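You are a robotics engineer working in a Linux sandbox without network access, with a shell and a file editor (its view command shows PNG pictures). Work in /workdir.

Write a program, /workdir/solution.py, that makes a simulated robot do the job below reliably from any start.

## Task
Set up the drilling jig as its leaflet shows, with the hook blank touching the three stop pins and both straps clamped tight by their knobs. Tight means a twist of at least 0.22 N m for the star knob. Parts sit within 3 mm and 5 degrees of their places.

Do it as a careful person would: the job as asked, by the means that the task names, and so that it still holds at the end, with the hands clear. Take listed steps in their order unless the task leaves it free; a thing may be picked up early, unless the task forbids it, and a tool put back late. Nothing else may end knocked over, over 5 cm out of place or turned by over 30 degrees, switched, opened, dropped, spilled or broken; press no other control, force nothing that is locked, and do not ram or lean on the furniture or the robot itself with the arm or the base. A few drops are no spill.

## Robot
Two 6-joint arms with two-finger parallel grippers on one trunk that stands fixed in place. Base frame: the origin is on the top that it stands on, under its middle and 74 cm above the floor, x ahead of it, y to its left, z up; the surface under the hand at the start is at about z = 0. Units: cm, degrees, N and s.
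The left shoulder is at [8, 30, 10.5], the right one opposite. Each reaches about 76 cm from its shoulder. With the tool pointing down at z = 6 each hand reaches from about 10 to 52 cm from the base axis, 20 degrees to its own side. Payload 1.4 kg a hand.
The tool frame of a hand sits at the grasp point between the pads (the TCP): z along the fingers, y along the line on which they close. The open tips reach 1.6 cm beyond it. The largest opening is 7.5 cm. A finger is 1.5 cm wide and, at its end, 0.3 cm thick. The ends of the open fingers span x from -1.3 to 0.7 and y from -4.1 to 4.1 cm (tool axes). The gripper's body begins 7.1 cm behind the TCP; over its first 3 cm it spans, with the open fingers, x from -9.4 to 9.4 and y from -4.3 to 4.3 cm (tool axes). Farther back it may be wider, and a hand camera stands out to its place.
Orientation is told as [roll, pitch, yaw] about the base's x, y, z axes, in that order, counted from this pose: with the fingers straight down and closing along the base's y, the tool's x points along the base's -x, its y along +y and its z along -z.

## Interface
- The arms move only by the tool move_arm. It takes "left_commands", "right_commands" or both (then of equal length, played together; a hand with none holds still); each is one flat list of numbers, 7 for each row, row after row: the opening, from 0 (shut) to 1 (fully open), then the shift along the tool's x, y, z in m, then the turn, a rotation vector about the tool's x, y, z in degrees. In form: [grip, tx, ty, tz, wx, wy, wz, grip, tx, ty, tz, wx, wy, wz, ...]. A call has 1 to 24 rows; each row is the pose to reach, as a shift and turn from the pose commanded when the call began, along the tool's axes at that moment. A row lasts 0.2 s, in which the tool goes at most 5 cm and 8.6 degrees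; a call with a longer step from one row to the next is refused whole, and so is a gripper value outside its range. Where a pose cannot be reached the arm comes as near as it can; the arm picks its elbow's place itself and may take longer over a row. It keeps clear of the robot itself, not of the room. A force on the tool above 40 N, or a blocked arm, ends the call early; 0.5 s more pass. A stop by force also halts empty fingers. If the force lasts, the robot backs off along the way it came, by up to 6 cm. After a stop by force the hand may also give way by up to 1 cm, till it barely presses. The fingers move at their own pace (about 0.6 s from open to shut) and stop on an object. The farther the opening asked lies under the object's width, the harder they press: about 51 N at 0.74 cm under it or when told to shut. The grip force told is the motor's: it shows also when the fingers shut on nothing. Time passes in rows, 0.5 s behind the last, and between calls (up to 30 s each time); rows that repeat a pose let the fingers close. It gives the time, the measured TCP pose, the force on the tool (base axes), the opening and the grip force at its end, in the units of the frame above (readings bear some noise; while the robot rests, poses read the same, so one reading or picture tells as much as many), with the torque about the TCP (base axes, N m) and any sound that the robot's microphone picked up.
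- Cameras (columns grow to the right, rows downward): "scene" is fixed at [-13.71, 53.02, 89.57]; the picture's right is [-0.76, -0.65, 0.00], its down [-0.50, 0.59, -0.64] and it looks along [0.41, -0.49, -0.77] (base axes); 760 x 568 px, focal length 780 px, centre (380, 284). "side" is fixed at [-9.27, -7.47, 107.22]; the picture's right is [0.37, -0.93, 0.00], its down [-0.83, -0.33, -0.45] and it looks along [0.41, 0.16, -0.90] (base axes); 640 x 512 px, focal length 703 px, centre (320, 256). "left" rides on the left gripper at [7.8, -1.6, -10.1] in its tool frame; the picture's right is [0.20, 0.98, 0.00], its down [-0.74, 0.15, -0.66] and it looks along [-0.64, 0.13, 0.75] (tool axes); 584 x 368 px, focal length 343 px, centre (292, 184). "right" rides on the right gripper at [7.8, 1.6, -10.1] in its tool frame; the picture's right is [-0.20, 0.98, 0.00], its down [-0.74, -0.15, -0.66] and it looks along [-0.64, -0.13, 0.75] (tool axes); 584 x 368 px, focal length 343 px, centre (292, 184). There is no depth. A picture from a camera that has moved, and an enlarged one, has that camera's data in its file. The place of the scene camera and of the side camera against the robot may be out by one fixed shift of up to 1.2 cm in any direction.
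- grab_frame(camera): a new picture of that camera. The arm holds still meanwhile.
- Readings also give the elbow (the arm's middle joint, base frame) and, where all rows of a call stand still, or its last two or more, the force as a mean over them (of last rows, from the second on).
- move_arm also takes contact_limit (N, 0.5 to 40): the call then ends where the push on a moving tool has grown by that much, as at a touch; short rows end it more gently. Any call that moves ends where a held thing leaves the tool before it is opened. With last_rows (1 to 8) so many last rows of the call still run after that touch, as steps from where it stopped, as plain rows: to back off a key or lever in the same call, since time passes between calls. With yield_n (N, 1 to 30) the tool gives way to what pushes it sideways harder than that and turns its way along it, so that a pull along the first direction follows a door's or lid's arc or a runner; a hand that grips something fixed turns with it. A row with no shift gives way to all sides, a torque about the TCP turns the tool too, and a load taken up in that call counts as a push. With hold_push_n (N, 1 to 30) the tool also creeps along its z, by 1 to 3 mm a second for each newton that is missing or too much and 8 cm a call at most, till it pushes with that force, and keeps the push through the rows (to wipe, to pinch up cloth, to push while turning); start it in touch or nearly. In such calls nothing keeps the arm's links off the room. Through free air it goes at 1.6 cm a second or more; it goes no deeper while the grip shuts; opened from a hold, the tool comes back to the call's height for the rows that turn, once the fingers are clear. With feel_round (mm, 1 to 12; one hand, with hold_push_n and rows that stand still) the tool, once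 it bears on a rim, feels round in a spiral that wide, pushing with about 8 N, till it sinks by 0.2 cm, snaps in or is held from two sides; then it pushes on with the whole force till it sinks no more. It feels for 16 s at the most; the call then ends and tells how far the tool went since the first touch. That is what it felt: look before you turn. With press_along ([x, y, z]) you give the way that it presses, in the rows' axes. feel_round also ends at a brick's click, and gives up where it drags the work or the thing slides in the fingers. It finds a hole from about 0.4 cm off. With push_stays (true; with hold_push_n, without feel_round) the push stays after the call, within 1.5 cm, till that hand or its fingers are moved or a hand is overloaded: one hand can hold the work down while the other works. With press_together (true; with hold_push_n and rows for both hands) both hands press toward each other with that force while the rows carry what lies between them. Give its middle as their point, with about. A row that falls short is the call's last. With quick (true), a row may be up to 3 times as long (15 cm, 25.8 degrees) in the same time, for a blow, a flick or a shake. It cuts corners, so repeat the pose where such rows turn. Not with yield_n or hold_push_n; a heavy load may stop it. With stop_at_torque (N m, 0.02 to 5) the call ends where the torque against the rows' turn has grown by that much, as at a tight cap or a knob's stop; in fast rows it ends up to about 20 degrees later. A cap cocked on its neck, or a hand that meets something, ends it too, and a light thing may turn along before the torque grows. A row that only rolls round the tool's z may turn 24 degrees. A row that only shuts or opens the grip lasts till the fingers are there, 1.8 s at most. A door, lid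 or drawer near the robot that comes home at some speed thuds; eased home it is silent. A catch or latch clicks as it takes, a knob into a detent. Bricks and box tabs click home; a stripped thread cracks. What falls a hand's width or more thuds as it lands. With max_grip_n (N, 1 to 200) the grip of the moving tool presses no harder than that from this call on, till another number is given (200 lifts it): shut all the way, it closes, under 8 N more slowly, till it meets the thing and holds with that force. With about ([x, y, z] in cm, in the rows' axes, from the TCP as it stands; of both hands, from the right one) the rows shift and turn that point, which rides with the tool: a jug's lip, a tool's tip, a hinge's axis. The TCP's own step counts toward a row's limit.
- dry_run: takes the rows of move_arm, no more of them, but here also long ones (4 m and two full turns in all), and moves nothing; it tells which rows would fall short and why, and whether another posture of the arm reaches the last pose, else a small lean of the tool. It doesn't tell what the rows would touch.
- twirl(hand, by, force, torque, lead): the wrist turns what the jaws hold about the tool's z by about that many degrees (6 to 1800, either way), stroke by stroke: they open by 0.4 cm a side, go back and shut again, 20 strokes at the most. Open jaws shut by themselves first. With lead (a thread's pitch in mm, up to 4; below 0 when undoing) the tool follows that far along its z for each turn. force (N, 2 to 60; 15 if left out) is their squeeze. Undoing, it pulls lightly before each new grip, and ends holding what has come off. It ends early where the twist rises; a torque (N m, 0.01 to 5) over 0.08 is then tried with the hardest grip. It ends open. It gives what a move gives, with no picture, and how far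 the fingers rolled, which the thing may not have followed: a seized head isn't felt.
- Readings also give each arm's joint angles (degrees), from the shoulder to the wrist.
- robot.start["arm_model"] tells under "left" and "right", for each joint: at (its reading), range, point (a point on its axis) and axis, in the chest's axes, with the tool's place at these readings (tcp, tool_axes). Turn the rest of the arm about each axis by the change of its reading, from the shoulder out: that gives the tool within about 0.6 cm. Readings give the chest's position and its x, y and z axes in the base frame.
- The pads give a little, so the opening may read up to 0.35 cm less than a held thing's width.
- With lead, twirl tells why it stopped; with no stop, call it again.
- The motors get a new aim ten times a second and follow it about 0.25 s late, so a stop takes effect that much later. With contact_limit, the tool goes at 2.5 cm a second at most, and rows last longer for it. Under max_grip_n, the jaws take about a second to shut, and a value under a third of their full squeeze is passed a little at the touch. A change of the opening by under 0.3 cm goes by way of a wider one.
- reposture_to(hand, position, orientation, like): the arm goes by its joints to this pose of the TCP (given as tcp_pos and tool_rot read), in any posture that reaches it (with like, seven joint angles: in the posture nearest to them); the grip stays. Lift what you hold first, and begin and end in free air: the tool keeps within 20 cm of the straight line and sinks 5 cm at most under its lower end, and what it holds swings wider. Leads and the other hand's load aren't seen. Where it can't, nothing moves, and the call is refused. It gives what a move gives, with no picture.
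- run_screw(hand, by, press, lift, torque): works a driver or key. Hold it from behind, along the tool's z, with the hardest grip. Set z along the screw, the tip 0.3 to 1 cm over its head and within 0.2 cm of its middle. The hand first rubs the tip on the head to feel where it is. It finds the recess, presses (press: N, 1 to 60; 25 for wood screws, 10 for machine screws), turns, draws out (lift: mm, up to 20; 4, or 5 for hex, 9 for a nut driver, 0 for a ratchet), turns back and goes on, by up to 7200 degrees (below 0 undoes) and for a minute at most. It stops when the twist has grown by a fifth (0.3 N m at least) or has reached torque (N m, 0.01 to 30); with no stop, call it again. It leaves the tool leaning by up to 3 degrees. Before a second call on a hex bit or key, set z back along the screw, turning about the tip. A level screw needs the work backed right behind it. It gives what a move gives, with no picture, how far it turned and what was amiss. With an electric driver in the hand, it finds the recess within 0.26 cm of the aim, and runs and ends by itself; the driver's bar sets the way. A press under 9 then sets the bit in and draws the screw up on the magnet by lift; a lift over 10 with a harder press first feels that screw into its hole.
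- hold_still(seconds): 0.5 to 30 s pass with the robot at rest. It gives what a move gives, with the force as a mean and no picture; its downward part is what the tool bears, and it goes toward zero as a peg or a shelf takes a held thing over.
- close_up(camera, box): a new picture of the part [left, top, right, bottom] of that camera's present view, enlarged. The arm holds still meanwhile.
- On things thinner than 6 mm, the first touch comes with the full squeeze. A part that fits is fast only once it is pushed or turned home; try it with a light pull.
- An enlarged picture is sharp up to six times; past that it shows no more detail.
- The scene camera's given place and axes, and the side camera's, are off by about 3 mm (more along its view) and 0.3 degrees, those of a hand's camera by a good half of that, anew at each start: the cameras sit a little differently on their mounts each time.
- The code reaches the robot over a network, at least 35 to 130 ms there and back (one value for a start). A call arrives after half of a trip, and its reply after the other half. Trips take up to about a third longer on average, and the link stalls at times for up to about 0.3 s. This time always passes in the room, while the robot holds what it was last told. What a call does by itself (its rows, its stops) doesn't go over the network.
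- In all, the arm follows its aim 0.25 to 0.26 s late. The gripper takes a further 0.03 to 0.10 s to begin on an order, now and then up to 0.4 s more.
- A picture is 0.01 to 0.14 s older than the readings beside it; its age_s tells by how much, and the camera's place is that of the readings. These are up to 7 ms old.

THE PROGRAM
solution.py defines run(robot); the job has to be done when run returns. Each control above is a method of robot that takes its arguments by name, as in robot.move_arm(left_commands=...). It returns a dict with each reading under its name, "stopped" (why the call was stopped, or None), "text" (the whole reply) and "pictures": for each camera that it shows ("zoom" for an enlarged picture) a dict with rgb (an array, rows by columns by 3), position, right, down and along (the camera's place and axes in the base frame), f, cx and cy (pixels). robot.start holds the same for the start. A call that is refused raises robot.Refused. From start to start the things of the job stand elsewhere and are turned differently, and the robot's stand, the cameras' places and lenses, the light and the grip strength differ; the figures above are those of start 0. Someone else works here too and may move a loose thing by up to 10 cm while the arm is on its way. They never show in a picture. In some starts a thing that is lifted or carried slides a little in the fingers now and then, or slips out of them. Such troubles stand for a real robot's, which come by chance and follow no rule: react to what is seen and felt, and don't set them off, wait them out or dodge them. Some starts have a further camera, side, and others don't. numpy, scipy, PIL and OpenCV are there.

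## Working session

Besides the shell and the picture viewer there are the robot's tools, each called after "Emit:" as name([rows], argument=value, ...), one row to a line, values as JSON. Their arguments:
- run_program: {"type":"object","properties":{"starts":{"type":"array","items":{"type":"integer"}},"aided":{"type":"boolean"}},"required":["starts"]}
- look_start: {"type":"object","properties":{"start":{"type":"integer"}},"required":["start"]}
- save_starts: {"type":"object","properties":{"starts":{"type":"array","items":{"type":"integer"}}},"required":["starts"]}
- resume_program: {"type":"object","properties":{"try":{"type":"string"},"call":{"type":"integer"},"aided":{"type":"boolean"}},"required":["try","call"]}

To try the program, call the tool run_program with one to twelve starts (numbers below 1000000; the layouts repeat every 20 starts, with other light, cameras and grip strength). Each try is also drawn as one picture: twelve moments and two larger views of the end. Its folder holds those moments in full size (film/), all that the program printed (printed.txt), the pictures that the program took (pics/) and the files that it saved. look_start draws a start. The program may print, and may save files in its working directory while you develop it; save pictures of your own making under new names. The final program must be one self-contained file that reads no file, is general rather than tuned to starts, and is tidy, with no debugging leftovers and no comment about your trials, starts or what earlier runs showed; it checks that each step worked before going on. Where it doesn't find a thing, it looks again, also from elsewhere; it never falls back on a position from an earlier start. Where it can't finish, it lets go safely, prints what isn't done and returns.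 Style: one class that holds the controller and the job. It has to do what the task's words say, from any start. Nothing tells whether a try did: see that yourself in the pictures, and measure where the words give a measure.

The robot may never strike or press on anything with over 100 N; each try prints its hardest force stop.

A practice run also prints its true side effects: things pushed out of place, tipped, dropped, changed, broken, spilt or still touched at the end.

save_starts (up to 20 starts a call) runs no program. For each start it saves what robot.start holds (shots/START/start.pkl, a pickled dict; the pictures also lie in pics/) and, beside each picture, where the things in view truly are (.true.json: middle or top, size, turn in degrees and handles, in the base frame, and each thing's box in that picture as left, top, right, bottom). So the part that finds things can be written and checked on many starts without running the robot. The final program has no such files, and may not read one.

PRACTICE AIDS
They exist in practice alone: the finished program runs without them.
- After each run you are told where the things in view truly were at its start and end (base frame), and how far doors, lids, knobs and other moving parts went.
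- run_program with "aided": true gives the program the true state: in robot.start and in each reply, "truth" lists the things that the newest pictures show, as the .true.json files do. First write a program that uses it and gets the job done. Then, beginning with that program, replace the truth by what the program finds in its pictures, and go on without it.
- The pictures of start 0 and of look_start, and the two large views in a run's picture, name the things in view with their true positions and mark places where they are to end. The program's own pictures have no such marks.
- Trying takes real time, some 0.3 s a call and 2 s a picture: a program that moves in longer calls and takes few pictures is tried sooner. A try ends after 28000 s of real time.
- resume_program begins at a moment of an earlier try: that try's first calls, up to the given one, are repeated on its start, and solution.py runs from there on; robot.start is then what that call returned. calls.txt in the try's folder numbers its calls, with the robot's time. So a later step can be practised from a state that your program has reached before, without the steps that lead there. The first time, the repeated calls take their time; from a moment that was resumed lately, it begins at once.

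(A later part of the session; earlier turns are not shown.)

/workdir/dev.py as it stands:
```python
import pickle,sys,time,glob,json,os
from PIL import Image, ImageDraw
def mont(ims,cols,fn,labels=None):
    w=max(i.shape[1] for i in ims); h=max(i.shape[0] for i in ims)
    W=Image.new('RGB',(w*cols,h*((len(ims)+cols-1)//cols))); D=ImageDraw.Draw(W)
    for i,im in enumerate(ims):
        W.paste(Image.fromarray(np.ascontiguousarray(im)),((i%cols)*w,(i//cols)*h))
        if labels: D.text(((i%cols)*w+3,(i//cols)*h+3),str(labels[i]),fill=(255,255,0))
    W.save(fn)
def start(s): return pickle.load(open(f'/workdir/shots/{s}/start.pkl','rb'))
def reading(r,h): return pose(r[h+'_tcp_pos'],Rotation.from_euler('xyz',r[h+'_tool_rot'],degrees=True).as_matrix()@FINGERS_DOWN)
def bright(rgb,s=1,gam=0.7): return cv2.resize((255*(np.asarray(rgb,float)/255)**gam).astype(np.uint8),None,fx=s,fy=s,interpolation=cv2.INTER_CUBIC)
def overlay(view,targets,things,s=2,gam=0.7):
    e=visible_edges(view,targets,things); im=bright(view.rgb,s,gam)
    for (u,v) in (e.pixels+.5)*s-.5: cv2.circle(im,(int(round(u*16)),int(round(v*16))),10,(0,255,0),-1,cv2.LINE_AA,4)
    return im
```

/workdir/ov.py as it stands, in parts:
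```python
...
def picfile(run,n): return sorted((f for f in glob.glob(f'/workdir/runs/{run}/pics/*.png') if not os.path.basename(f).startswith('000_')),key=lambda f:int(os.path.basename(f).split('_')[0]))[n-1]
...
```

```bash
cd /workdir && awk -F'|' '$1>=68 && $1<=88' runs/015_start12/trace.txt | cut -c1-170; awk -F'|' '$1>=222 && $1<=300' runs/015_start12/trace.txt | grep -v "peck aim" | cut -c1-190;  awk -F'|' '$1>=222 && $1<=300' runs/015_start12/trace.txt | grep "peck aim" | cut -c1-100 | head -20; python3 - <<'EOF'
import sys; sys.argv=['x']
exec(open('ov.py').read().split("if __name__")[0])
ims=[];lab=[]
for run,n in [('015_start12',44),('015_start12',124),('015_start5',74),('015_start12',104)]:
    ims.append(bright(np.array(Image.open(picfile(run,n)).convert('RGB')),1)); lab.append(n)
mont(ims,2,'/workdir/tmp/a.png',lab)
EOF
```

```text
68|43|113s >> Trouble: the pin has slipped out of the fingers.
72|44|117s    look l sure 0.72/711 c1 d [0.07 0.02 0.02 -0.01 -0.10 0.09] 0.1s
73|45|117s      confirm pin 0.66 (was 0.75) [24.13 27.85 1.22] tilt 0 true[24.14 27.85] y-106 t0 z1.2
74|46|117s      confirm pin 0.69 (was 0.71) [19.73 22.77 2.49] tilt 0 true[21.04 27.35] y-90 t0 z1.2
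74|46|117s    find left pin [19.73 22.77 2.49]
74|46|117s   found left pin [19.73 22.77 2.49] tilt 0 true[21.04 27.35] y-90 t0 z1.2
74|46|117s   plan pin left lean 0 final cost 0.1 [19.73 22.77 2.49] 0.1s
76|47|123s    look l sure 0.66/811 c3 d [0.03 0.02 -0.01 -0.06 -0.09 0.10] pin 0.38/41 [-0.39 -0.07 -0.00 -0.06 0.02 0.01] 0.6s
76|47|123s >> Trouble: the pin is not where it was.
80|48|128s    look l sure 0.70/778 c1 d [0.07 -0.04 0.00 0.00 -0.09 0.13] 0.6s
81|49|128s      confirm pin 0.60 (was 0.73) [24.15 27.82 1.21] tilt 0 true[24.14 27.85] y-106 t0 z1.2
82|50|128s      confirm pin 0.31 (was 0.42) [22.68 27.53 1.78] tilt 90 true[24.14 27.85] y-106 t0 z1.2
82|50|128s    find left pin False
84|51|133s    look l sure 0.70/779 c10 d [-0.03 -0.08 0.02 -0.05 -0.05 -0.28] 0.7s
85|52|133s      confirm pin 0.62 (was 0.73) [24.15 27.81 1.22] tilt 1 true[24.14 27.85] y-106 t0 z1.2
86|53|133s      confirm pin 0.31 (was 0.46) [23.17 15.34 1.70] tilt 90 true[21.04 27.35] y-90 t0 z1.2
87|54|133s      confirm pin 0.38 (was 0.43) [22.47 27.42 1.77] tilt 90 true[21.04 27.35] y-90 t0 z1.2
88|55|133s      confirm pin 0.19 (was 0.42) [35.79 21.51 1.67] tilt 90 true[24.14 27.85] y-106 t0 z1.2
88|55|133s    find left pin [24.15 27.81 1.22]
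88|55|133s   found left pin [24.15 27.81 1.22] tilt 1 true[24.14 27.85] y-106 t0 z1.2
88|55|133s   plan pin left lean 0 final cost 0.1 [21.04 27.35 1.20] 0.1s
223|98|371s    look l sure 0.80/117 c1 d [-0.03 -0.02 -0.01 0.00 0.07 -0.04] small bush 0.83/49 [0.09 0.00 0.00 -0.01 -0.02 0.04] 0.1s
225|99|372s    look l sure 0.78/78 c1 d [-0.01 -0.01 0.04 0.03 -0.03 -0.03] small bush 0.74/53 [0.04 0.05 0.00 0.04 -0.02 -0.06] 0.0s
228|100|375s    look l sure 0.79/41 c1 d [0.05 0.05 -0.01 0.02 -0.06 0.10] 0.0s
228|100|375s    held small bush 0.58 d [0.01 0.03 -0.02 -0.08 -0.63 -0.01] w 1.55 true[32.14 28.25] y68 t1 z2.2 [32.32 28.28 1.91]
230|101|380s    look l sure 0.63/928 c2 d [0.01 -0.02 -0.04 -0.02 0.08 0.00] 0.5s
230|101|380s    held small bush 0.57 d [0.00 0.00 0.00 0.00 -0.00 -0.00] w 1.55 true[24.14 5.55] y7 t1 z7.0 [24.26 5.38 6.66]
233|101|385s      lowered small bush [0.07 0.05 0.24 -0.09 -0.03 0.05] F [ 2.7 -3.   7.3]
236|101|390s      lowered small bush [-0.05 -0.04 0.25 -0.11 -0.02 0.15] F [ 2.3 -2.6  7.4]
238|101|393s      lowered small bush [0.02 -0.08 -0.09 -0.15 0.06 0.15] F [ 2.6 -2.7  3.7]
240|102|396s    look l sure 0.64/927 c21 d [0.10 0.02 0.08 0.01 0.18 0.52] 0.5s
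240|102|396s    held small bush 0.53 d [0.00 0.00 0.00 -0.00 -0.01 -0.00] w 1.55 true[24.34 5.85] y8 t1 z5.3 [24.44 5.68 5.01]
242|102|400s      lowered small bush [0.05 -0.08 -0.07 -0.20 -0.12 -0.06] F [0.  0.1 1.7]
246|102|408s      lowered small bush [0.07 -0.01 -0.04 0.06 0.00 0.21] F [-0.8 -1.4  1.7]
248|102|412s      lowered small bush [0.03 -0.03 -0.05 0.11 -0.08 0.17] F [ 0.7 -0.6  1.9]
250|103|414s    look l sure 0.63/919 c9 d [0.09 0.04 0.03 0.08 0.14 0.26] 0.6s
250|103|414s    held small bush 0.56 d [-0.00 0.00 -0.00 -0.00 -0.01 -0.00] w 1.55 true[24.24 5.75] y8 t1 z4.9 [24.43 5.55 4.63]
254|104|422s    look l sure 0.61/927 c13 d [0.03 -0.01 0.04 0.07 0.08 0.23] 0.4s
254|104|422s    held small bush 0.55 d [0.00 0.00 0.00 -0.00 -0.01 -0.00] w 1.55 true[24.04 5.85] y8 t1 z5.3 [24.23 5.62 5.02]
256|105|426s    look l sure 0.61/939 c10 d [-0.00 0.01 0.01 0.04 0.18 0.08] 0.5s
256|105|426s    held small bush 0.56 d [0.00 0.00 0.00 -0.00 -0.01 -0.00] w 1.55 true[23.84 6.15] y8 t0 z5.3 [24.02 5.95 5.03]
258|106|429s    look l sure 0.61/918 c14 d [-0.04 -0.06 0.03 -0.01 0.08 -0.04] 0.5s
258|106|429s    held small bush 0.50 d [0.00 0.00 -0.00 -0.00 -0.01 -0.00] w 1.55 true[24.14 5.75] y7 t2 z5.3 [24.34 5.51 5.01]
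260|107|432s    look l sure 0.62/930 c11 d [0.01 0.04 0.03 0.13 0.14 0.10] 0.5s
260|107|432s    held small bush 0.54 d [0.00 0.00 -0.00 -0.00 -0.01 -0.00] w 1.55 true[24.14 6.05] y7 t0 z5.3 [24.29 5.88 5.04]
265|107|444s      lowered small bush [0.15 0.03 -0.04 -0.11 0.01 0.17] F [ 2.1 -2.9  4.6]
268|108|450s    look l sure 0.66/931 c10 d [0.02 0.03 0.10 0.07 0.19 0.01] 0.4s
268|108|450s    held small bush 0.54 d [0.00 0.00 0.00 -0.00 -0.01 -0.00] w 1.55 true[24.24 5.95] y8 t1 z5.3 [24.34 5.77 5.08]
275|109|466s    look l sure 0.68/914 c12 d [0.07 -0.04 0.08 0.01 0.15 0.01] 0.5s
275|109|466s    held small bush 0.56 d [0.00 0.00 0.00 -0.00 -0.01 -0.00] w 1.55 true[24.54 5.85] y8 t1 z5.3 [24.62 5.70 5.08]
282|110|482s    look l sure 0.66/916 c9 d [0.08 -0.00 0.06 0.04 0.14 0.19] 0.5s
282|110|482s    held small bush 0.47 d [0.00 0.00 0.00 -0.00 -0.01 -0.00] w 1.55 true[24.14 5.55] y8 t0 z5.3 [24.27 5.40 5.08]
284|110|486s      lowered small bush [0.14 0.10 -0.02 -0.30 -0.12 0.27] F [-2.1  1.8  0.1]
285|110|489s >> Trouble: the small bush does not go in.
288|111|492s    look l sure 0.69/916 c17 d [-0.02 -0.13 0.11 0.15 -0.06 -0.27] 0.6s
288|111|492s    held small bush 0.68 d [-0.00 0.02 -0.02 0.02 -0.15 -0.00] w 1.55 true[24.54 5.65] y7 t0 z8.8 [24.70 5.56 8.59]
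290|112|497s    look l sure 0.54/404 c3 d [-0.02 0.05 -0.03 0.18 -0.15 -0.13] 0.3s
290|112|497s    held small bush 0.73 d [0.00 0.00 0.00 0.00 -0.00 -0.00] w 1.55 true[12.04 0.25] y8 t0 z1.5 [12.14 0.12 1.22]
292|112|500s      lowered small bush [0.15 0.05 -0.03 -0.10 0.07 0.13] F [-0.6 -0.4  1.6]
297|113|512s    register scene 0.71
298|114|512s      confirm small bush 0.90 (was 0.91) [12.00 0.18 -0.00] tilt 0 true[12.04 0.25] y8 t0 z0.0
298|114|512s    find scene small bush [12.00 0.18 -0.00]
298|114|512s   found scene small bush [12.00 0.18 -0.00] tilt 0 true[12.04 0.25] y8 t0 z0.0
298|114|512s   plan small bush right lean 0 final cost 0.8 [12.00 0.18 -0.00] 0.3s
231|101|383s      peck aim [0.00 0.00 0.58] at [0.03 0.05 0.26 -0.09 -0.03 -0.05] F [ 1.6 -0.8  3.1]
234|101|388s      peck aim [-0.05 -0.06 0.42] at [-0.05 -0.01 0.27 0.02 -0.06 0.25] F [0.3 0.4 3.2]
237|101|392s      peck aim [0.01 -0.09 0.27] at [0.00 -0.09 -0.10 -0.10 -0.03 0.05] F [ 1.6 -1.8  4.
239|101|396s      peck aim [-0.04 0.03 0.27] at [-0.01 0.06 0.24 0.09 -0.16 -0.15] F [ 2.6 -2.1  7.8
241|102|399s      peck aim [0.08 -0.06 0.26] at [0.06 -0.08 -0.09 -0.15 -0.20 -0.06] F [ 1.1 -1.9  5
243|102|402s      peck aim [-0.13 0.02 0.24] at [-0.05 0.03 0.32 -0.02 -0.71 -0.01] F [ 0.4 -0.1  7.
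244|102|405s      peck aim [0.10 0.02 0.24] at [0.14 0.08 0.30 -0.06 -0.19 0.05] F [ 0.7 -0.6  6.6]
245|102|407s      peck aim [-0.15 -0.09 0.24] at [0.01 -0.06 -0.07 -0.10 -0.31 0.01] F [ 1.2 -0.7  4
247|102|411s      peck aim [-0.21 -0.06 0.24] at [-0.01 -0.06 -0.09 -0.01 -0.49 0.08] F [ 1.8 -0.2  
249|102|414s      peck aim [-0.25 0.01 -0.07] at [-0.01 -0.08 -0.10 -0.12 -0.68 -0.05] F [ 2.7 -0.5 
251|103|417s      peck aim [-0.28 0.07 -0.07] at [0.07 -0.04 -0.07 -0.35 -0.85 0.65] F [ 3.3 -3.3  7
252|103|420s      peck aim [-0.34 0.10 -0.07] at [0.07 0.01 -0.08 -0.53 -0.89 -0.39] F [ 1.  -1.5  6
253|103|422s      peck aim [-0.39 0.11 -0.08] at [-0.16 0.03 0.29 -0.44 -0.70 0.08] F [ 1.8 -0.1  7.
255|104|426s      peck aim [-0.27 0.23 -0.08] at [-0.34 0.34 0.32 0.05 -0.18 0.36] F [0.6 0.5 8.3]
257|105|429s      peck aim [-0.19 0.19 -0.07] at [-0.00 -0.05 0.29 -0.84 -0.78 -0.37] F [ 2.3 -3.4 1
259|106|432s      peck aim [-0.20 0.25 0.29] at [-0.09 0.24 0.32 -0.03 -0.07 -0.09] F [ 3.  -2.9  8.
261|107|436s      peck aim [-0.12 0.23 0.29] at [-0.04 0.25 0.34 -0.17 -0.31 0.63] F [ 2.6 -2.3  9.9
262|107|438s      peck aim [-0.29 -0.08 0.32] at [-0.14 -0.07 0.32 -0.12 -0.32 -0.55] F [1.  1.1 6.4
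263|107|441s      peck aim [-0.08 0.17 0.32] at [-0.06 0.13 0.33 -0.13 -0.31 0.11] F [-0.3  1.9  5.4
264|107|443s      peck aim [0.10 -0.03 0.32] at [0.11 0.00 -0.03 -0.04 -0.14 0.49] F [ 0.5 -0.1  4. 
```

View /workdir/tmp/a.png

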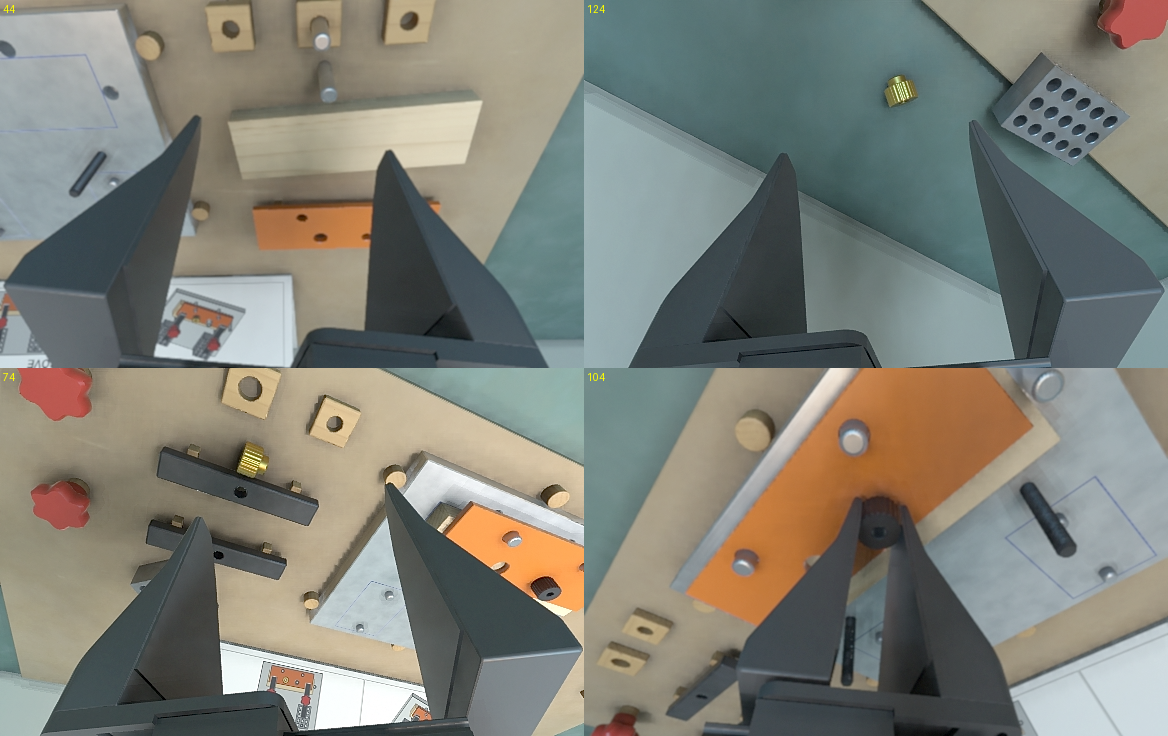

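```bash
cd /workdir && wc -l src/*.py && cat mk.sh && cat src/a_geom.py src/d_job.py
```

```text
   288 src/a_geom.py
   258 src/b_see.py
   139 src/c_arm.py
   422 src/d_job.py
   105 src/e_plan.py
   244 src/e_scene.py
   191 src/f_handle.py
   261 src/g_steps.py
  1908 total
#!/bin/bash
cat src/*.py "$@" > solution.py; python3 -m py_compile solution.py
"""Sets up the drilling jig as its leaflet shows (lengths in cm, angles in degrees)."""
from itertools import product
from types import SimpleNamespace as Record

import cv2
import numpy as np
from scipy.optimize import linprog
from scipy.spatial import ConvexHull
from scipy.spatial.transform import Rotation

X, Y, Z = np.eye(3)
BALL = np.vstack([np.eye(3), -np.eye(3), np.array(np.meshgrid(*[(-0.58, 0.58)] * 3)).reshape(3, -1).T])


# ---------------------------------------------------------------- poses

def turn(vector):
    return Rotation.from_rotvec(vector, degrees=True).as_matrix()


def turn_vector(matrix):
    return Rotation.from_matrix(matrix[:3, :3]).as_rotvec(degrees=True)


def pose(position=(0, 0, 0), matrix=np.eye(3)):
    out = np.eye(4)
    out[:3, :3], out[:3, 3] = matrix, position
    return out


def flat_pose(x, y, z, yaw=0.0):
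    return pose((x, y, z), turn(Z * yaw))


def inverse(frame):
    return pose(-frame[:3, :3].T @ frame[:3, 3], frame[:3, :3].T)


def carry(frame, points):
    return np.asarray(points, float) @ frame[:3, :3].T + frame[:3, 3]


def nudged(frame, step):
    """The frame shifted by step[:3] and turned about its own origin by step[3:]."""
    return pose(frame[:3, 3] + step[:3], turn(step[3:]) @ frame[:3, :3])


def step_between(start, end):
    return np.r_[end[:3, 3] - start[:3, 3], turn_vector(end[:3, :3] @ start[:3, :3].T)]


def step_carrier(lever):
    """The matrix that tells a body's small step at one point from its step at another, lever before it."""
    return np.block([[np.eye(3), np.radians(np.cross(np.eye(3), lever)).T], [np.zeros((3, 3)), np.eye(3)]])


def lifted(frame, height):
    return pose(frame[:3, 3] + Z * height, frame[:3, :3])


def unit(vector):
    return vector / np.linalg.norm(vector, axis=-1, keepdims=True)


def yaw_of(frame):
    return np.degrees(np.arctan2(frame[1, 0], frame[0, 0]))


def tilt_of(frame):
    return np.degrees(np.arccos(np.clip(frame[2, 2], -1, 1)))


def wrapped(angle, period=360.0):
    return (angle + period / 2) % period - period / 2


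# ---------------------------------------------------------------- shapes
# A shape is a set of convex solids, which hide things and are in the way, and of edges to look for.

def new_shape(spacing):
    return Record(spacing=spacing, solids=[], corners=[], rounds=[], points=np.zeros((0, 3)),
                  steps=np.zeros((0, 3)), painted=np.zeros(0, bool), weights=np.zeros(0), clarity=1.0)


def add_edge(shape, corners, weight=1.0, painted=False, spacing=None):
    corners = np.asarray(corners, float)
    for a, b in zip(corners[:-1], corners[1:]):
        count = max(1, round(np.linalg.norm(b - a) / (spacing or shape.spacing)))
        share = (np.arange(count)[:, None] + 0.5) / count
        shape.points = np.vstack([shape.points, a + share * (b - a)])
        shape.steps = np.vstack([shape.steps, np.tile((b - a) / count, (count, 1))])
        shape.painted = np.r_[shape.painted, np.full(count, painted)]
        shape.weights = np.r_[shape.weights, np.full(count, weight)]


def rectangle(x, y, length, width, z):
    signs = np.array([(-1, -1), (1, -1), (1, 1), (-1, 1), (-1, -1)])
    return np.c_[(x, y) + signs * (length / 2, width / 2), np.full(5, z)]


def circle(x, y, radius, z, count=16):
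    angle = np.linspace(0, 2 * np.pi, count + 1)
    return np.c_[x + radius * np.cos(angle), y + radius * np.sin(angle), np.full(count + 1, z)]


def add_ring(shape, x, y, radius, z, weight=1.0, count=16):
    add_edge(shape, circle(x, y, radius / np.cos(np.pi / count), z, count), weight, spacing=9)


def add_solid(shape, corners):
    hull = ConvexHull(corners)
    shape.solids.append(np.unique(hull.equations.round(6), axis=0))
    shape.corners.append(np.asarray(corners, float)[hull.vertices])


def add_box(shape, x, y, length, width, bottom, top, weight=1.0, foot=0.4, spacing=None):
    low, high = rectangle(x, y, length, width, bottom), rectangle(x, y, length, width, top)
    add_solid(shape, np.vstack([low[:4], high[:4]]))
    if weight:
        add_edge(shape, high, weight, spacing=spacing)
        add_edge(shape, low, weight * foot, spacing=spacing)
        for a, b in zip(low[:4], high[:4]):
            add_edge(shape, [a, b], weight * 0.6)


def add_cylinder(shape, x, y, radius, bottom, top, weight=1.0, foot=0.4, bevel=0.0):
    add_solid(shape, np.vstack([circle(x, y, radius - bevel / 2, z, 12)[:-1]
                                for z in (bottom + bevel / 2, top - bevel / 2)]))
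    add_ring(shape, x, y, radius - bevel / 2, top - bevel / 3, weight)
    if foot:
        add_ring(shape, x, y, radius - bevel / 2, bottom + bevel / 3, weight * foot)
    shape.rounds.append((x, y, radius, bottom + bevel, top - bevel, weight))


def edges_of(shape, eye):
    """Edge samples of a shape, with the outlines of its round parts as seen from eye (its own frame)."""
    points, steps, weights = [shape.points], [shape.steps], [shape.weights]
    for x, y, radius, bottom, top, weight in shape.rounds:
        away = np.hypot(eye[0] - x, eye[1] - y)
        if away < radius * 1.2:
            continue
        count = max(1, round((top - bottom) / 0.2))
        heights = bottom + (np.arange(count) + 0.5) / count * (top - bottom)
        for side in (-1, 1):
            angle = np.arctan2(eye[1] - y, eye[0] - x) + side * np.arccos(radius / away)
            points.append(np.c_[np.full(count, x + radius * np.cos(angle)),
                                np.full(count, y + radius * np.sin(angle)), heights])
            steps.append(np.tile(Z * (top - bottom) / count, (count, 1)))
            weights.append(np.full(count, weight))
    points = np.vstack(points)
    painted = np.r_[shape.painted, np.zeros(len(points) - len(shape.painted), bool)]
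    return points, np.vstack(steps), painted, np.concatenate(weights)


def hidden_by(shape, frame, eye, points, margin=-0.02):
    """Which of the points the shape, standing at frame, hides from eye."""
    back = inverse(frame)
    eye, rays = carry(back, eye), (points - eye) @ frame[:3, :3]
    hidden = np.zeros(len(points), bool)
    for planes in shape.solids:
        gap = margin - (planes[:, :3] @ eye + planes[:, 3])
        rate = rays @ planes[:, :3].T
        rate[np.abs(rate) < 1e-9] = 1e-9
        cut = gap / rate
        enters = np.where(rate < 0, cut, 0).max(axis=1)
        leaves = np.where(rate > 0, cut, 1).min(axis=1)
        hidden |= np.maximum(enters, 0) < np.minimum(leaves, 1)
    return hidden


def clearance(shape, frame, points):
    """About how far each point lies outside the shape (below zero: inside)."""
    local = carry(inverse(frame), points)
    return np.min([(local @ planes[:, :3].T + planes[:, 3]).max(axis=1) for planes in shape.solids], axis=0)


# The board and the plate are told from the point on the table under the plate's middle.
BOARD_TOP, HOLE_BOTTOM, PLATE_TOP, BLANK_TOP, BLOCK_TOP, KNOB_SEAT, STUD_TOP = 1.2, 1.6, 2.78, 4.7, 5.33, 6.33, 7.5
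PIN_HOLES = [(-8.25, -4.0), (-8.25, 4.0), (-4.99, 9.55)]
STUDS = [(0.15, -6.82), (0.15, 6.82)]
BLOCK_X, BLANK_X, TEMPLATE_X = 5.77, -4.99, -6.56
TEMPLATE_PIN_HOLES = [(-1.69, -4.0), (-1.69, 4.0)]
BUSH_HOLES = {"small bush": (1.2, 2.25, 0.51), "large bush": (1.2, -2.25, 0.71)}
PIN_RESTS = [(-8.76, 18.5), (-8.76, 24.0), (-8.76, 29.5)]
STRAP_RESTS = [(-2.95, -23.5), (3.85, -23.5)]
KNOB_RESTS = [(-6.25, -35.5), (2.75, -35.5)]
TEMPLATE_REST = (9.75, 26.5)


def board_shape():
    shape = new_shape(0.3)
    add_box(shape, 12.25, 0, 52, 86, 0, BOARD_TOP, 0.5, spacing=0.7)
    for x, y in [(-7.76, 12.87), (-7.76, -12.87), (7.76, 12.87), (7.76, -12.87), (-11.13, 0), (11.13, 0)]:
        add_cylinder(shape, x, y, 0.76, BOARD_TOP, 2.2, 0.6, 0)
    for x, y in PIN_RESTS:
        add_box(shape, x, y, 2.66, 2.66, BOARD_TOP, 2.5, 0.6)
    for y, size, radius in [(-19, 2.66, 0.55), (-25, 3.06, 0.75)]:
        add_box(shape, -9.75, y, size, size, BOARD_TOP, 1.92, 0.6)
        add_ring(shape, -9.75, y, radius, 1.92, 0.6)
    for x, y in STRAP_RESTS:
        for side in (-4, 4):
            add_box(shape, x, y + side, 3.4, 0.8, BOARD_TOP, 2.2, 0)
    for x, y in KNOB_RESTS:
        add_cylinder(shape, x, y, 0.9, BOARD_TOP, 2.0, 0.3, 0)
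    add_solid(shape, [(x, y, z) for x, z in [(18.8, 1.2), (34, 27.7), (38, 1.2)] for y in (-21, 21)])
    return shape


def plate_shape():
    shape = new_shape(0.3)
    add_box(shape, 0, 0, 20.5, 24, BOARD_TOP, PLATE_TOP - 0.07, 0.8, 0.3)
    add_edge(shape, rectangle(BLANK_X, 0, 5.42, 17.94, PLATE_TOP), 1.5, painted=True)
    for x, y in PIN_HOLES:
        add_ring(shape, x, y, 0.537, PLATE_TOP - 0.07)
    for x, y in STUDS:
        add_edge(shape, rectangle(BLOCK_X, y, 7.56, 5.02, PLATE_TOP), 1.5, painted=True)
        add_cylinder(shape, x, y, 0.375, PLATE_TOP, STUD_TOP, 1.5, 0.5, 0.06)
        for side in (-2.86, 2.86):
            add_cylinder(shape, BLOCK_X + side, y, 0.42, PLATE_TOP, 3.45, 0.15, 0, 0.15)
    return shape


def part_shapes():
    """The parts, each told from the middle of its underside."""
    shapes = {kind: new_shape(0.25) for kind in
              ("pin", "blank", "template", "small bush", "large bush", "block", "strap", "knob")}
    add_cylinder(shapes["pin"], 0, 0, 0.5, 0, 4.5, foot=1, bevel=0.12)
    add_box(shapes["blank"], 0, 0, 5.5, 18, 0, 1.87)
    add_box(shapes["template"], 0, 0, 5.8, 17, 0.02, 0.56, foot=0.7)
    for x, y, radius in [(*hole, 0.525) for hole in TEMPLATE_PIN_HOLES] + list(BUSH_HOLES.values()):
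        add_ring(shapes["template"], x, y, radius, 0.56, 1.5, 20)
    for kind, head, shank, bore in [("small bush", 0.88, 0.49, 0.27), ("large bush", 1.13, 0.69, 0.43)]:
        add_cylinder(shapes[kind], 0, 0, shank, 0, 0.6, 0.5, 1)
        add_cylinder(shapes[kind], 0, 0, head, 0.6, 1.9, foot=0.8, bevel=0.06)
        add_ring(shapes[kind], 0, 0, bore, 1.9)
    add_box(shapes["block"], 0, 0, 7.62, 5.08, 0, 2.51)
    for x in np.arange(-2, 3) * 1.43:
        for y in (-1.55, 0, 1.55):
            add_ring(shapes["block"], x, y, 0.465, 2.51, 0.8, 10)
    add_box(shapes["strap"], 0, 0, 11.95, 2.13, 0.09, 0.92, foot=0.8)
    add_ring(shapes["strap"], 0, 0, 0.48, 1)
    add_cylinder(shapes["knob"], 0, 0, 1.03, 0, 1.3, 0.7, 1)
    add_solid(shapes["knob"], np.vstack([circle(0, 0, 1.5, z, 12)[:-1] for z in (1.33, 2.38)]))
    angle = np.linspace(0, 2 * np.pi, 61)
    radius = 1.71 + 0.23 * np.cos(6 * angle)
    add_edge(shapes["knob"], np.c_[radius * np.cos(angle), radius * np.sin(angle), np.full(61, 2.40)], 1)
    add_edge(shapes["knob"], np.c_[radius * np.cos(angle), radius * np.sin(angle), np.full(61, 1.30)], 0.7)
    shapes["pin"].clarity, shapes["knob"].clarity = 0.85, 0.68
    return shapes


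def finger_shape(side):
    """One finger in the tool's frame, with its inner face at y = 0."""
    shape = new_shape(0.25)
    levels = [(1.56, 0.59, -0.71, 0.26), (-1.31, 0.73, -2.72, 0.66), (-5.0, 0.9, -5.32, 2.0), (-5.6, 0.9, -10.1, 2.4),
              (-9.0, 0.9, -10.1, 2.4)]
    for pair in zip(levels[:-1], levels[1:]):
        add_solid(shape, [(x, side * y, z) for z, near, far, thick in pair for x in (near, far) for y in (0, thick)])
    outer = [(near, side * thick, z) for z, near, far, thick in levels[2::-1]]
    add_edge(shape, outer + [(0.59, 0, 1.56), (-0.71, 0, 1.56), (-4.4, 0, -3.69)])
    return shape


def palm_shape(camera_side):
    """The gripper's body and the camera's housing, in the tool's frame."""
    shape = new_shape(1)
    add_box(shape, -4.25, 0, 10.3, 8.6, -10.1, -6.7, 0)
    add_box(shape, 8.5, 1.6 * camera_side, 3.0, 3.4, -12.8, -8.9, 0)
    return shape


def room_shape():
    """The table, and the room that the arms keep within, told from the board."""
    shape = new_shape(1)
    add_box(shape, 0, 0, 200, 300, -20, 0, 0)
    add_box(shape, 59.5, 0, 40, 300, 0, 100, 0)
    add_box(shape, 0, -80.5, 200, 40, 0, 100, 0)
    return shape


def skin_of(corners, spacing):
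    """Points all over the surface of a convex solid."""
    points = []
    for a, b, c in corners[ConvexHull(corners).simplices]:
        count = int(max(np.linalg.norm(b - a), np.linalg.norm(c - a), np.linalg.norm(c - b)) / spacing * 1.5) + 1
        points += [a + (b - a) * i / count + (c - a) * j / count for i in range(count + 1) for j in range(count + 1 - i)]
    points = np.array(points)
    return np.vstack([corners, points[np.unique(np.round(points / spacing), axis=0, return_index=True)[1]]])


# ---------------------------------------------------------------- the job

SHAPES = {"board": board_shape(), "plate": plate_shape(), **part_shapes()}
PINCH, FINGERTIP = np.array([-0.1, 0.0, 0.9]), np.array([(0.59, 0, 1.56), (-0.71, 0, 1.56)])
# How each part is held: its mass, its width between the pads, how high the fingertips stay over its underside,
# the hand's yaws on it and offsets along it, the turn after which it looks the same, how far it is
# lifted straight, and how deep it goes into (or over) what takes it. A push is planned like a grasp.
GRIPS = {kind: Record(mass=mass, width=width, tip=tip, yaws=yaws, offsets=offsets, period=period, rise=rise, depth=depth)
         for kind, mass, width, tip, yaws, offsets, period, rise, depth in [
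             ("pin", 0.03, 1.0, 2.55, [0], [0], 15, 1.7, 1.15),
             ("blank", 0.11, 5.5, 0.45, [90], [0, 0.8, -1], 180, 0.3, 3.0),
             ("template", 0.1, 5.8, 0.04, [90, -90], [0, 1.5, -1.5], 360, 0.5, 1.42),
             ("small bush", 0.03, 1.76, 0.8, [0], [0], 15, 0.3, 0.58),
             ("large bush", 0.05, 2.26, 0.8, [0], [0], 15, 0.3, 0.58),
             ("block", 0.5, 5.08, 0.8, [0], [0, 1], 180, 0.3, 0.73),
             ("strap", 0.2, 2.2, 0.1, [0], [0, 1.2, 2.4], 180, 0.5, 2.2),
             ("knob", 0.02, 3.8, 0.25, [0], [0], 60, 1.8, 0.4),
             ("push", 0.0, -1.4, 0.5, [0], [0], 180, 2.0, 0.0)]}
# How the round parts can topple: the height of the part's waist, how far above it the fingers take it, and for
# each way to lie its tilt, the turn after which it looks the same and the tilt to let it go at for righting.
TOPPLED = {"pin": (2.25, 1.5, [(90, 180, 1)]),
           "small bush": (1.25, 0.15, [(90, 360, 9), (180, 30, 108)]),
           "large bush": (1.25, 0.15, [(90, 360, 12), (180, 30, 108)]),
           "knob": (1.85, 0.0, [(57, 360, 10), (90, 360, 15), (180, 60, 100)])}


def tipped(kind, tilt):
    """The pose of a round part that is tipped by tilt and touches level ground, with its waist over the origin."""
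    frame = pose(matrix=turn(Y * tilt)) @ pose(-Z * TOPPLED[kind][0])
    return lifted(frame, -carry(frame, edges_of(SHAPES[kind], 1e3 * Y)[0])[:, 2].min())


def tip_depth(lean):
    """How far the fingertips of a leaning hand reach under the point where they pinch."""
< truncated lines 337-458 >
...))
            if slack_of(posture) > 0.7:
                return posture
        raise Trouble("a pose is out of reach")

    # ------------------------------------------------------------ how the soft joints follow their aim

    @staticmethod
    def lag_effects(arm, posture, ways):
        """How far the aim has to lead joints that last moved these ways, for one unit of each trait."""
        sag = np.zeros(6)
        if arm.held:
            chain = linkage(arm.hand, posture)
            sag = sag_of(chain, GRIPS[arm.held.kind].mass, (chain.tool @ arm.held.hold)[:3, 3])
        return np.c_[np.diag(friction_of(posture) * ways), np.diag(-sag)]

    @staticmethod
    def doubt_aim(arm, share=1.0):
        """Allows for the commanded pose not being where it is thought to be, as after a stop."""
        carrier = step_carrier(-linkage(arm.hand, arm.posture).tool[:3, 3])
        arm.lag_doubt[:6, :6] += share ** 2 * carrier @ np.linalg.inv(spread(0.4, 0.6)) @ carrier.T

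    def learn_lag(self, arm, ways, runs):
        """Learns the commanded pose and the traits from where the joints came to rest in free air."""
        chain = linkage(arm.hand, arm.posture)
        to_joints = np.linalg.inv(error_effects(chain)[:, :6])
        effects = np.c_[-to_joints @ step_carrier(chain.tool[:3, 3]), self.lag_effects(arm, arm.posture, ways)]
        miss = arm.aim - arm.posture - effects[:, 6:] @ arm.traits
        noise = to_joints @ np.linalg.inv(spread(0.07, 0.1)) @ to_joints.T
        noise += np.diag(0.09 ** 2 + (runs < 0.3) * friction_of(arm.posture) ** 2)
        surprise = miss @ np.linalg.solve(effects @ arm.lag_doubt @ effects.T + noise, miss)
        self.doubt_aim(arm, 1.0 if surprise > 30 else 0.04)
        gain = arm.lag_doubt @ effects.T @ np.linalg.inv(effects @ arm.lag_doubt @ effects.T + noise)
        change = gain @ miss
        arm.aim, arm.traits = arm.aim - effects[:, :6] @ change[:6], np.clip(arm.traits + change[6:], 0.2, 2.5)
        arm.lag_doubt = arm.lag_doubt - gain @ effects @ arm.lag_doubt

    # ------------------------------------------------------------ moving

    def send(self, arm, aims, opening=None, **options):
        """Plays the aims as rows. Returns why the last call was stopped, or None."""
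        arm.opening = arm.opening if opening is None else float(np.clip(opening, 0, FULL_OPENING))
        arm.parked, limit = False, 3 if options.get("quick") else 1
        aims = [row for a, b in zip([arm.aim] + aims, aims)
                for row in np.linspace(a, b, int(way_length(arm.hand, a, b) / (4.3 * limit)) + 2)[1:]]
        for first in range(0, len(aims), 24):
            back, rows, spin = inverse(linkage(arm.hand, arm.aim).tool), [], np.zeros(3)
            for aim in aims[first:first + 24]:
                step = back @ linkage(arm.hand, aim).tool
                last, spin = spin, turn_vector(step)
                spin = spin - 360 * unit(spin) if np.linalg.norm(spin - last) > 180 else spin
                rows += [arm.opening / FULL_OPENING, *step[:3, 3] / 100, *spin]
            reply = self.robot.move_arm(**{arm.hand + "_commands": [float(value) for value in rows]}, **options)
            self.note(reply)
            arm.aim = arm.posture if reply["stopped"] else aim
            if arm.held and arm.width < GRIPS[arm.held.kind].width - 0.6:
                part, arm.held.frame, arm.held = arm.held, self.held_frame(arm), None
                self.doubt_aim(arm)
                self.send(arm, [arm.aim], 1.5)
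                self.lose(part, "has slipped out of the fingers")
            if reply["stopped"]:
                self.doubt_aim(arm)
                break
        return reply["stopped"]

    @staticmethod
    def rows_along(arm, knots, pace):
        """Postures through the knots, at most pace cm apart, eased at both ends."""
        knots = np.array(knots)
        marks = np.cumsum([0] + [way_length(arm.hand, a, b) + 1e-6 for a, b in zip(knots[:-1], knots[1:])])
        count = int(marks[-1] / pace * 1.3) + 1
        share = np.arange(1, count + 1) / count
        share -= 0.3 * np.sin(2 * np.pi * share) / (2 * np.pi)
        return list(np.array([np.interp(share * marks[-1], marks, column) for column in knots.T]).T)

    def follow(self, arm, legs, opening=None, pace=3.0, wait=0, free=True, **options):
        """Moves along legs of knots, after wait rows for the fingers; the aim leads by friction and sag."""
        aims, last, resting, ways, runs = [arm.aim] * wait, arm.posture, arm.posture, np.zeros(6), np.zeros(6)
        for knots, pace in zip(legs, np.broadcast_to(pace, len(legs))):
            for last in self.rows_along(arm, [last] + list(knots), pace):
                step = np.where(np.abs(last - resting) > 0.05, last - resting, 0)
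                runs = runs * (step * ways >= 0) + np.abs(step)
                ways, resting = np.where(step, np.sign(step), ways), resting + step
                aims.append(np.clip(last + self.lag_effects(arm, last, ways) @ arm.traits, JOINT_LOW, JOINT_HIGH))
        stopped = self.send(arm, aims, opening, **options)
        if free and not stopped:
            self.learn_lag(arm, ways, runs)
        return stopped

    def line(self, arm, start, end):
        """Knots on the straight way between two poses of the tool."""
        step = step_between(start, end)
        count = int(np.linalg.norm(step[:3]) / 1.5) + 1
        return [self.posture_near(arm, nudged(start, step * (index + 1) / count)) for index in range(count)]

    def shift(self, arm, *tools, pace=1.2, **options):
        """Moves the tool straight through poses near by."""
        starts = (self.tool(arm), *tools)
        return self.follow(arm, [self.line(arm, a, b) for a, b in zip(starts, tools)], pace=pace, **options)

    def relax(self, arm):
        """Takes the aim back to where the arm is, so that it stops pushing."""
        self.send(arm, [arm.posture])

    def settle(self, arm, tool, across, height):
        """Corrects the tool's pose till it rests this near to the one asked."""
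        for _ in range(3):
            miss = step_between(self.tool(arm), tool)
            if np.linalg.norm(miss[:2]) > across or abs(miss[2]) > height or np.linalg.norm(miss[3:]) > 1.2:
                self.shift(arm, tool, pace=0.4)

    def obstacles(self, *spared):
        held = [arm.held for arm in self.arms]
        return obstacles_of([thing for thing in self.fixtures + self.things
                             if not any(thing is other for other in (*spared, *held))])

    def hand_points(self, arm, opening, load=None):
        """Points all over the hand and its load, in the tool's frame."""
        points = [arm.palm_skin] + [skin + Y * side * opening / 2 for side, skin in self.finger_skins.items()]
        return np.vstack(points + ([carry(load.hold, SKINS[load.kind])] if load else []))

    def gap(self, arm, posture, points, obstacles):
        """The least distance of the hand and the arm from everything else in this posture."""
        chain = linkage(arm.hand, posture)
        tool = nudged(chain.tool, error_effects(chain) @ arm.error)
        balls, radii = arm_balls(chain)
        balls, points = balls + tool[:3, 3] - chain.tool[:3, 3], carry(tool, points)
        others, sizes = arm_balls(linkage(self.other(arm).hand, self.other(arm).rest))
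        others, sizes = np.vstack([others, balls[:10]]), np.r_[sizes + 2, radii[:10]]
        to_hand = np.linalg.norm(points[::5, None] - others, axis=2) - sizes
        to_arm = np.linalg.norm(balls[10:, None] - others[:-10], axis=2) - sizes[:-10] - radii[10:, None]
        return min(gap_to(obstacles, points), gap_to(obstacles, balls[6:], radii[6:] + 0.5), to_hand.min(), to_arm.min())

    def travel(self, arm, goal, opening=None):
        """Takes the tool up, across and down to a pose, by the lowest way that is clear."""
        start, obstacles = self.tool(arm), self.obstacles()
        points = self.hand_points(arm, arm.width if opening is None else opening, arm.held)
        far = np.linalg.norm(goal[:2, 3] - start[:2, 3]) > 4
        best, lowest = Record(gap=-9), 4.4 + start[2, 3] - carry(start, points)[:, 2].min() if far else 0
        for height in [lowest] + [height for height in (6, 8, 10, 12, 14, 16, 19) if height > lowest + 0.5]:
            tops = [lifted(end, max(0, height - end[2, 3])) for end in (start, goal)]
            try:
                up, down = self.line(arm, start, tops[0]), self.line(arm, tops[1], goal)
                over = self.posture_near(arm, tops[1])
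            except Trouble:
                continue
            drawn_in = [np.r_[np.clip(end[0], -65, 65), arm.rest[1:5], end[5]] for end in (up[-1], over)]
            for across in ([over], drawn_in + [over]):
                way = up[-1:] + self.rows_along(arm, up[-1:] + across, 1.8)
                gap = min(self.gap(arm, posture, points, obstacles) for posture in way)
                gap -= 0.5 * (len(across) > 1 and height < 12)
                if gap > best.gap + 0.1:
                    best = Record(gap=gap, legs=[up, across, down])
                if best.gap > 1.3:
                    break
            if best.gap > 1.3:
                break
        if best.gap < 0.3:
            raise Trouble("there is no clear way for the arm")
        stopped = self.follow(arm, best.legs, opening, (3.0, 3.4, 2.4))
        if stopped:
            raise Trouble(f"the arm was stopped on its way: {stopped}")

    def approach(self, arm, goal, opening=None):
        """Travels to the pose, or to above it where the hand's place is too unsure for so close a way. Returns the rise."""
        self.park(self.other(arm))
        obstacles, points = self.obstacles(), self.hand_points(arm, opening or arm.width, arm.held)
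        effects = error_effects(linkage(arm.hand, self.posture_near(arm, goal)))[:3]
        margin = min(0.4 + 2.5 * np.sqrt(np.linalg.eigvalsh(effects @ arm.doubt @ effects.T)[-1]), 2.9)
        rise = next((rise for rise in (0, 1.5, 3, 4.5)
                     if self.gap(arm, self.posture_near(arm, lifted(goal, rise)), points, obstacles) > margin), 6)
        self.travel(arm, lifted(goal, rise), opening)
        return rise

    def park(self, arm):
        if not arm.parked:
            self.travel(arm, self.tool(arm, arm.rest))
            arm.parked = True

    @staticmethod
    def folded(arm, swing):
        return np.r_[swing, posture_for(arm.hand, lifted(pose(ARM_FOOT[arm.hand] + 22 * X), 4) @ tool_pose(0))[1:]]

    def choose_rests(self):
        """Gives each arm a drawn-in posture, swung as far out of the way as the room allows."""
        obstacles = self.obstacles()
        for arm in self.arms:
            for swing in range(60, -1, -5):
                arm.rest = self.folded(arm, -arm.side * swing)
                balls, radii = arm_balls(linkage(arm.hand, arm.rest))
                if gap_to(obstacles, balls[6:], radii[6:], 6) >= 5:
                    break

    # ------------------------------------------------------------ seeing with the hands

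    def hand_view(self, arm):
        view = view_of(self.robot.grab_frame(camera=arm.hand)["pictures"][arm.hand])
        view.camera = arm.hand
        self.place_view(arm, view, self.tool(arm))
        return view

    def hand_solids(self, arm):
        """The gripper's body and its fingers, with their frames in the tool's."""
        return [(Record(solids=arm.palm.solids[:1]), np.eye(4))] + [(shape, pose(Y * side * arm.width / 2))
                                                                    for side, shape in self.fingers.items()]

    def place_view(self, arm, view, tool, margin=0.1):
        view.tool, view.frame, view.known = tool, tool @ arm.mount, None
        view.blinds = [(shape, tool @ frame, margin) for shape, frame in self.hand_solids(arm)]

    def calibrate_camera(self, arm):
        """Finds how the hand's camera sits on its mount from the open fingers in its picture."""
        view = self.hand_view(arm)
        view.frame, view.blinds = arm.mount, []
        fingers = [Record(shape=shape, frame=pose(Y * side * arm.width / 2)) for side, shape in self.fingers.items()]
        result = fit(view, fingers, [], {}, (arm.mount, arm.mount, spread(0.13, 0.2)), (6, 4, 2.5, 1.5, 1, 0.8))
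        if result.total > 0.5:
            arm.mount = view.frame

    def look(self, arm, loose=(), view=None):
        """Fits a picture of the hand's camera to the known things, and learns where the hand truly is.

        loose lists (thing, information) for things whose poses are fitted along. Each thing is left
        with the support it found. Returns the view, whose tool is the hand's true pose.
        """
        view = view or self.hand_view(arm)
        expected, effects = self.tool(arm), error_effects(linkage(arm.hand, arm.posture))
        doubt = effects @ arm.doubt @ effects.T + np.linalg.inv(spread(0.02, 0.08))
        things = [thing for thing in self.things if thing is not arm.held]
        frames = [thing.frame for thing in things]
        priors = {0: (self.plate.frame, spread((0.06, 0.06, 0.01), (0.01, 0.01, 0.15)))}
        priors.update({number: (thing.frame, information) for number, thing in enumerate(things)
                       for other, information in loose if thing is other})

        def begin_at(tool):
            self.place_view(arm, view, tool)
            if arm.held:
                view.blinds.append((arm.held.shape, tool @ arm.held.hold, 0.12))
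            for thing, frame in zip(things, frames):
                thing.frame = frame

        def attempt(tool, widths):
            begin_at(tool)
            result = fit(view, things, things, priors, (tool, expected, np.linalg.inv(doubt)), widths)
            result.frames, result.merit = [thing.frame for thing in things], result.total - result.cost / 300
            return result

        unsure = np.sqrt(np.trace(doubt[3:, 3:])) > 1.0
        results = [attempt(expected, (4, 2, 1.2, 0.8))]
        if unsure or results[0].merit < 0.7:
            begin_at(expected)
            results += [attempt(frame @ inverse(arm.mount), (6, 3, 1.5, 0.8))
                        for frame in camera_guesses(view, things, 60 if unsure else 21)]
        result = max(results, key=lambda result: result.merit)
        view.sure = result.merit > (0.3 if result.amount.sum() > 25 else 0.6)
        for number, thing in enumerate(things):
            thing.frame = result.frames[number] if view.sure else frames[number]
            thing.support, thing.shown = result.share[number] * view.sure, result.amount[number]
        if view.sure:
            gain = arm.doubt @ effects.T @ np.linalg.inv(doubt)
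            arm.error = arm.error + gain @ step_between(expected, result.pivot)
            arm.doubt = arm.doubt - gain @ (doubt - result.covariance[:6, :6]) @ gain.T
        self.place_view(arm, view, result.pivot if view.sure else expected)
        view.result, view.maps = result, {}
        return view
```

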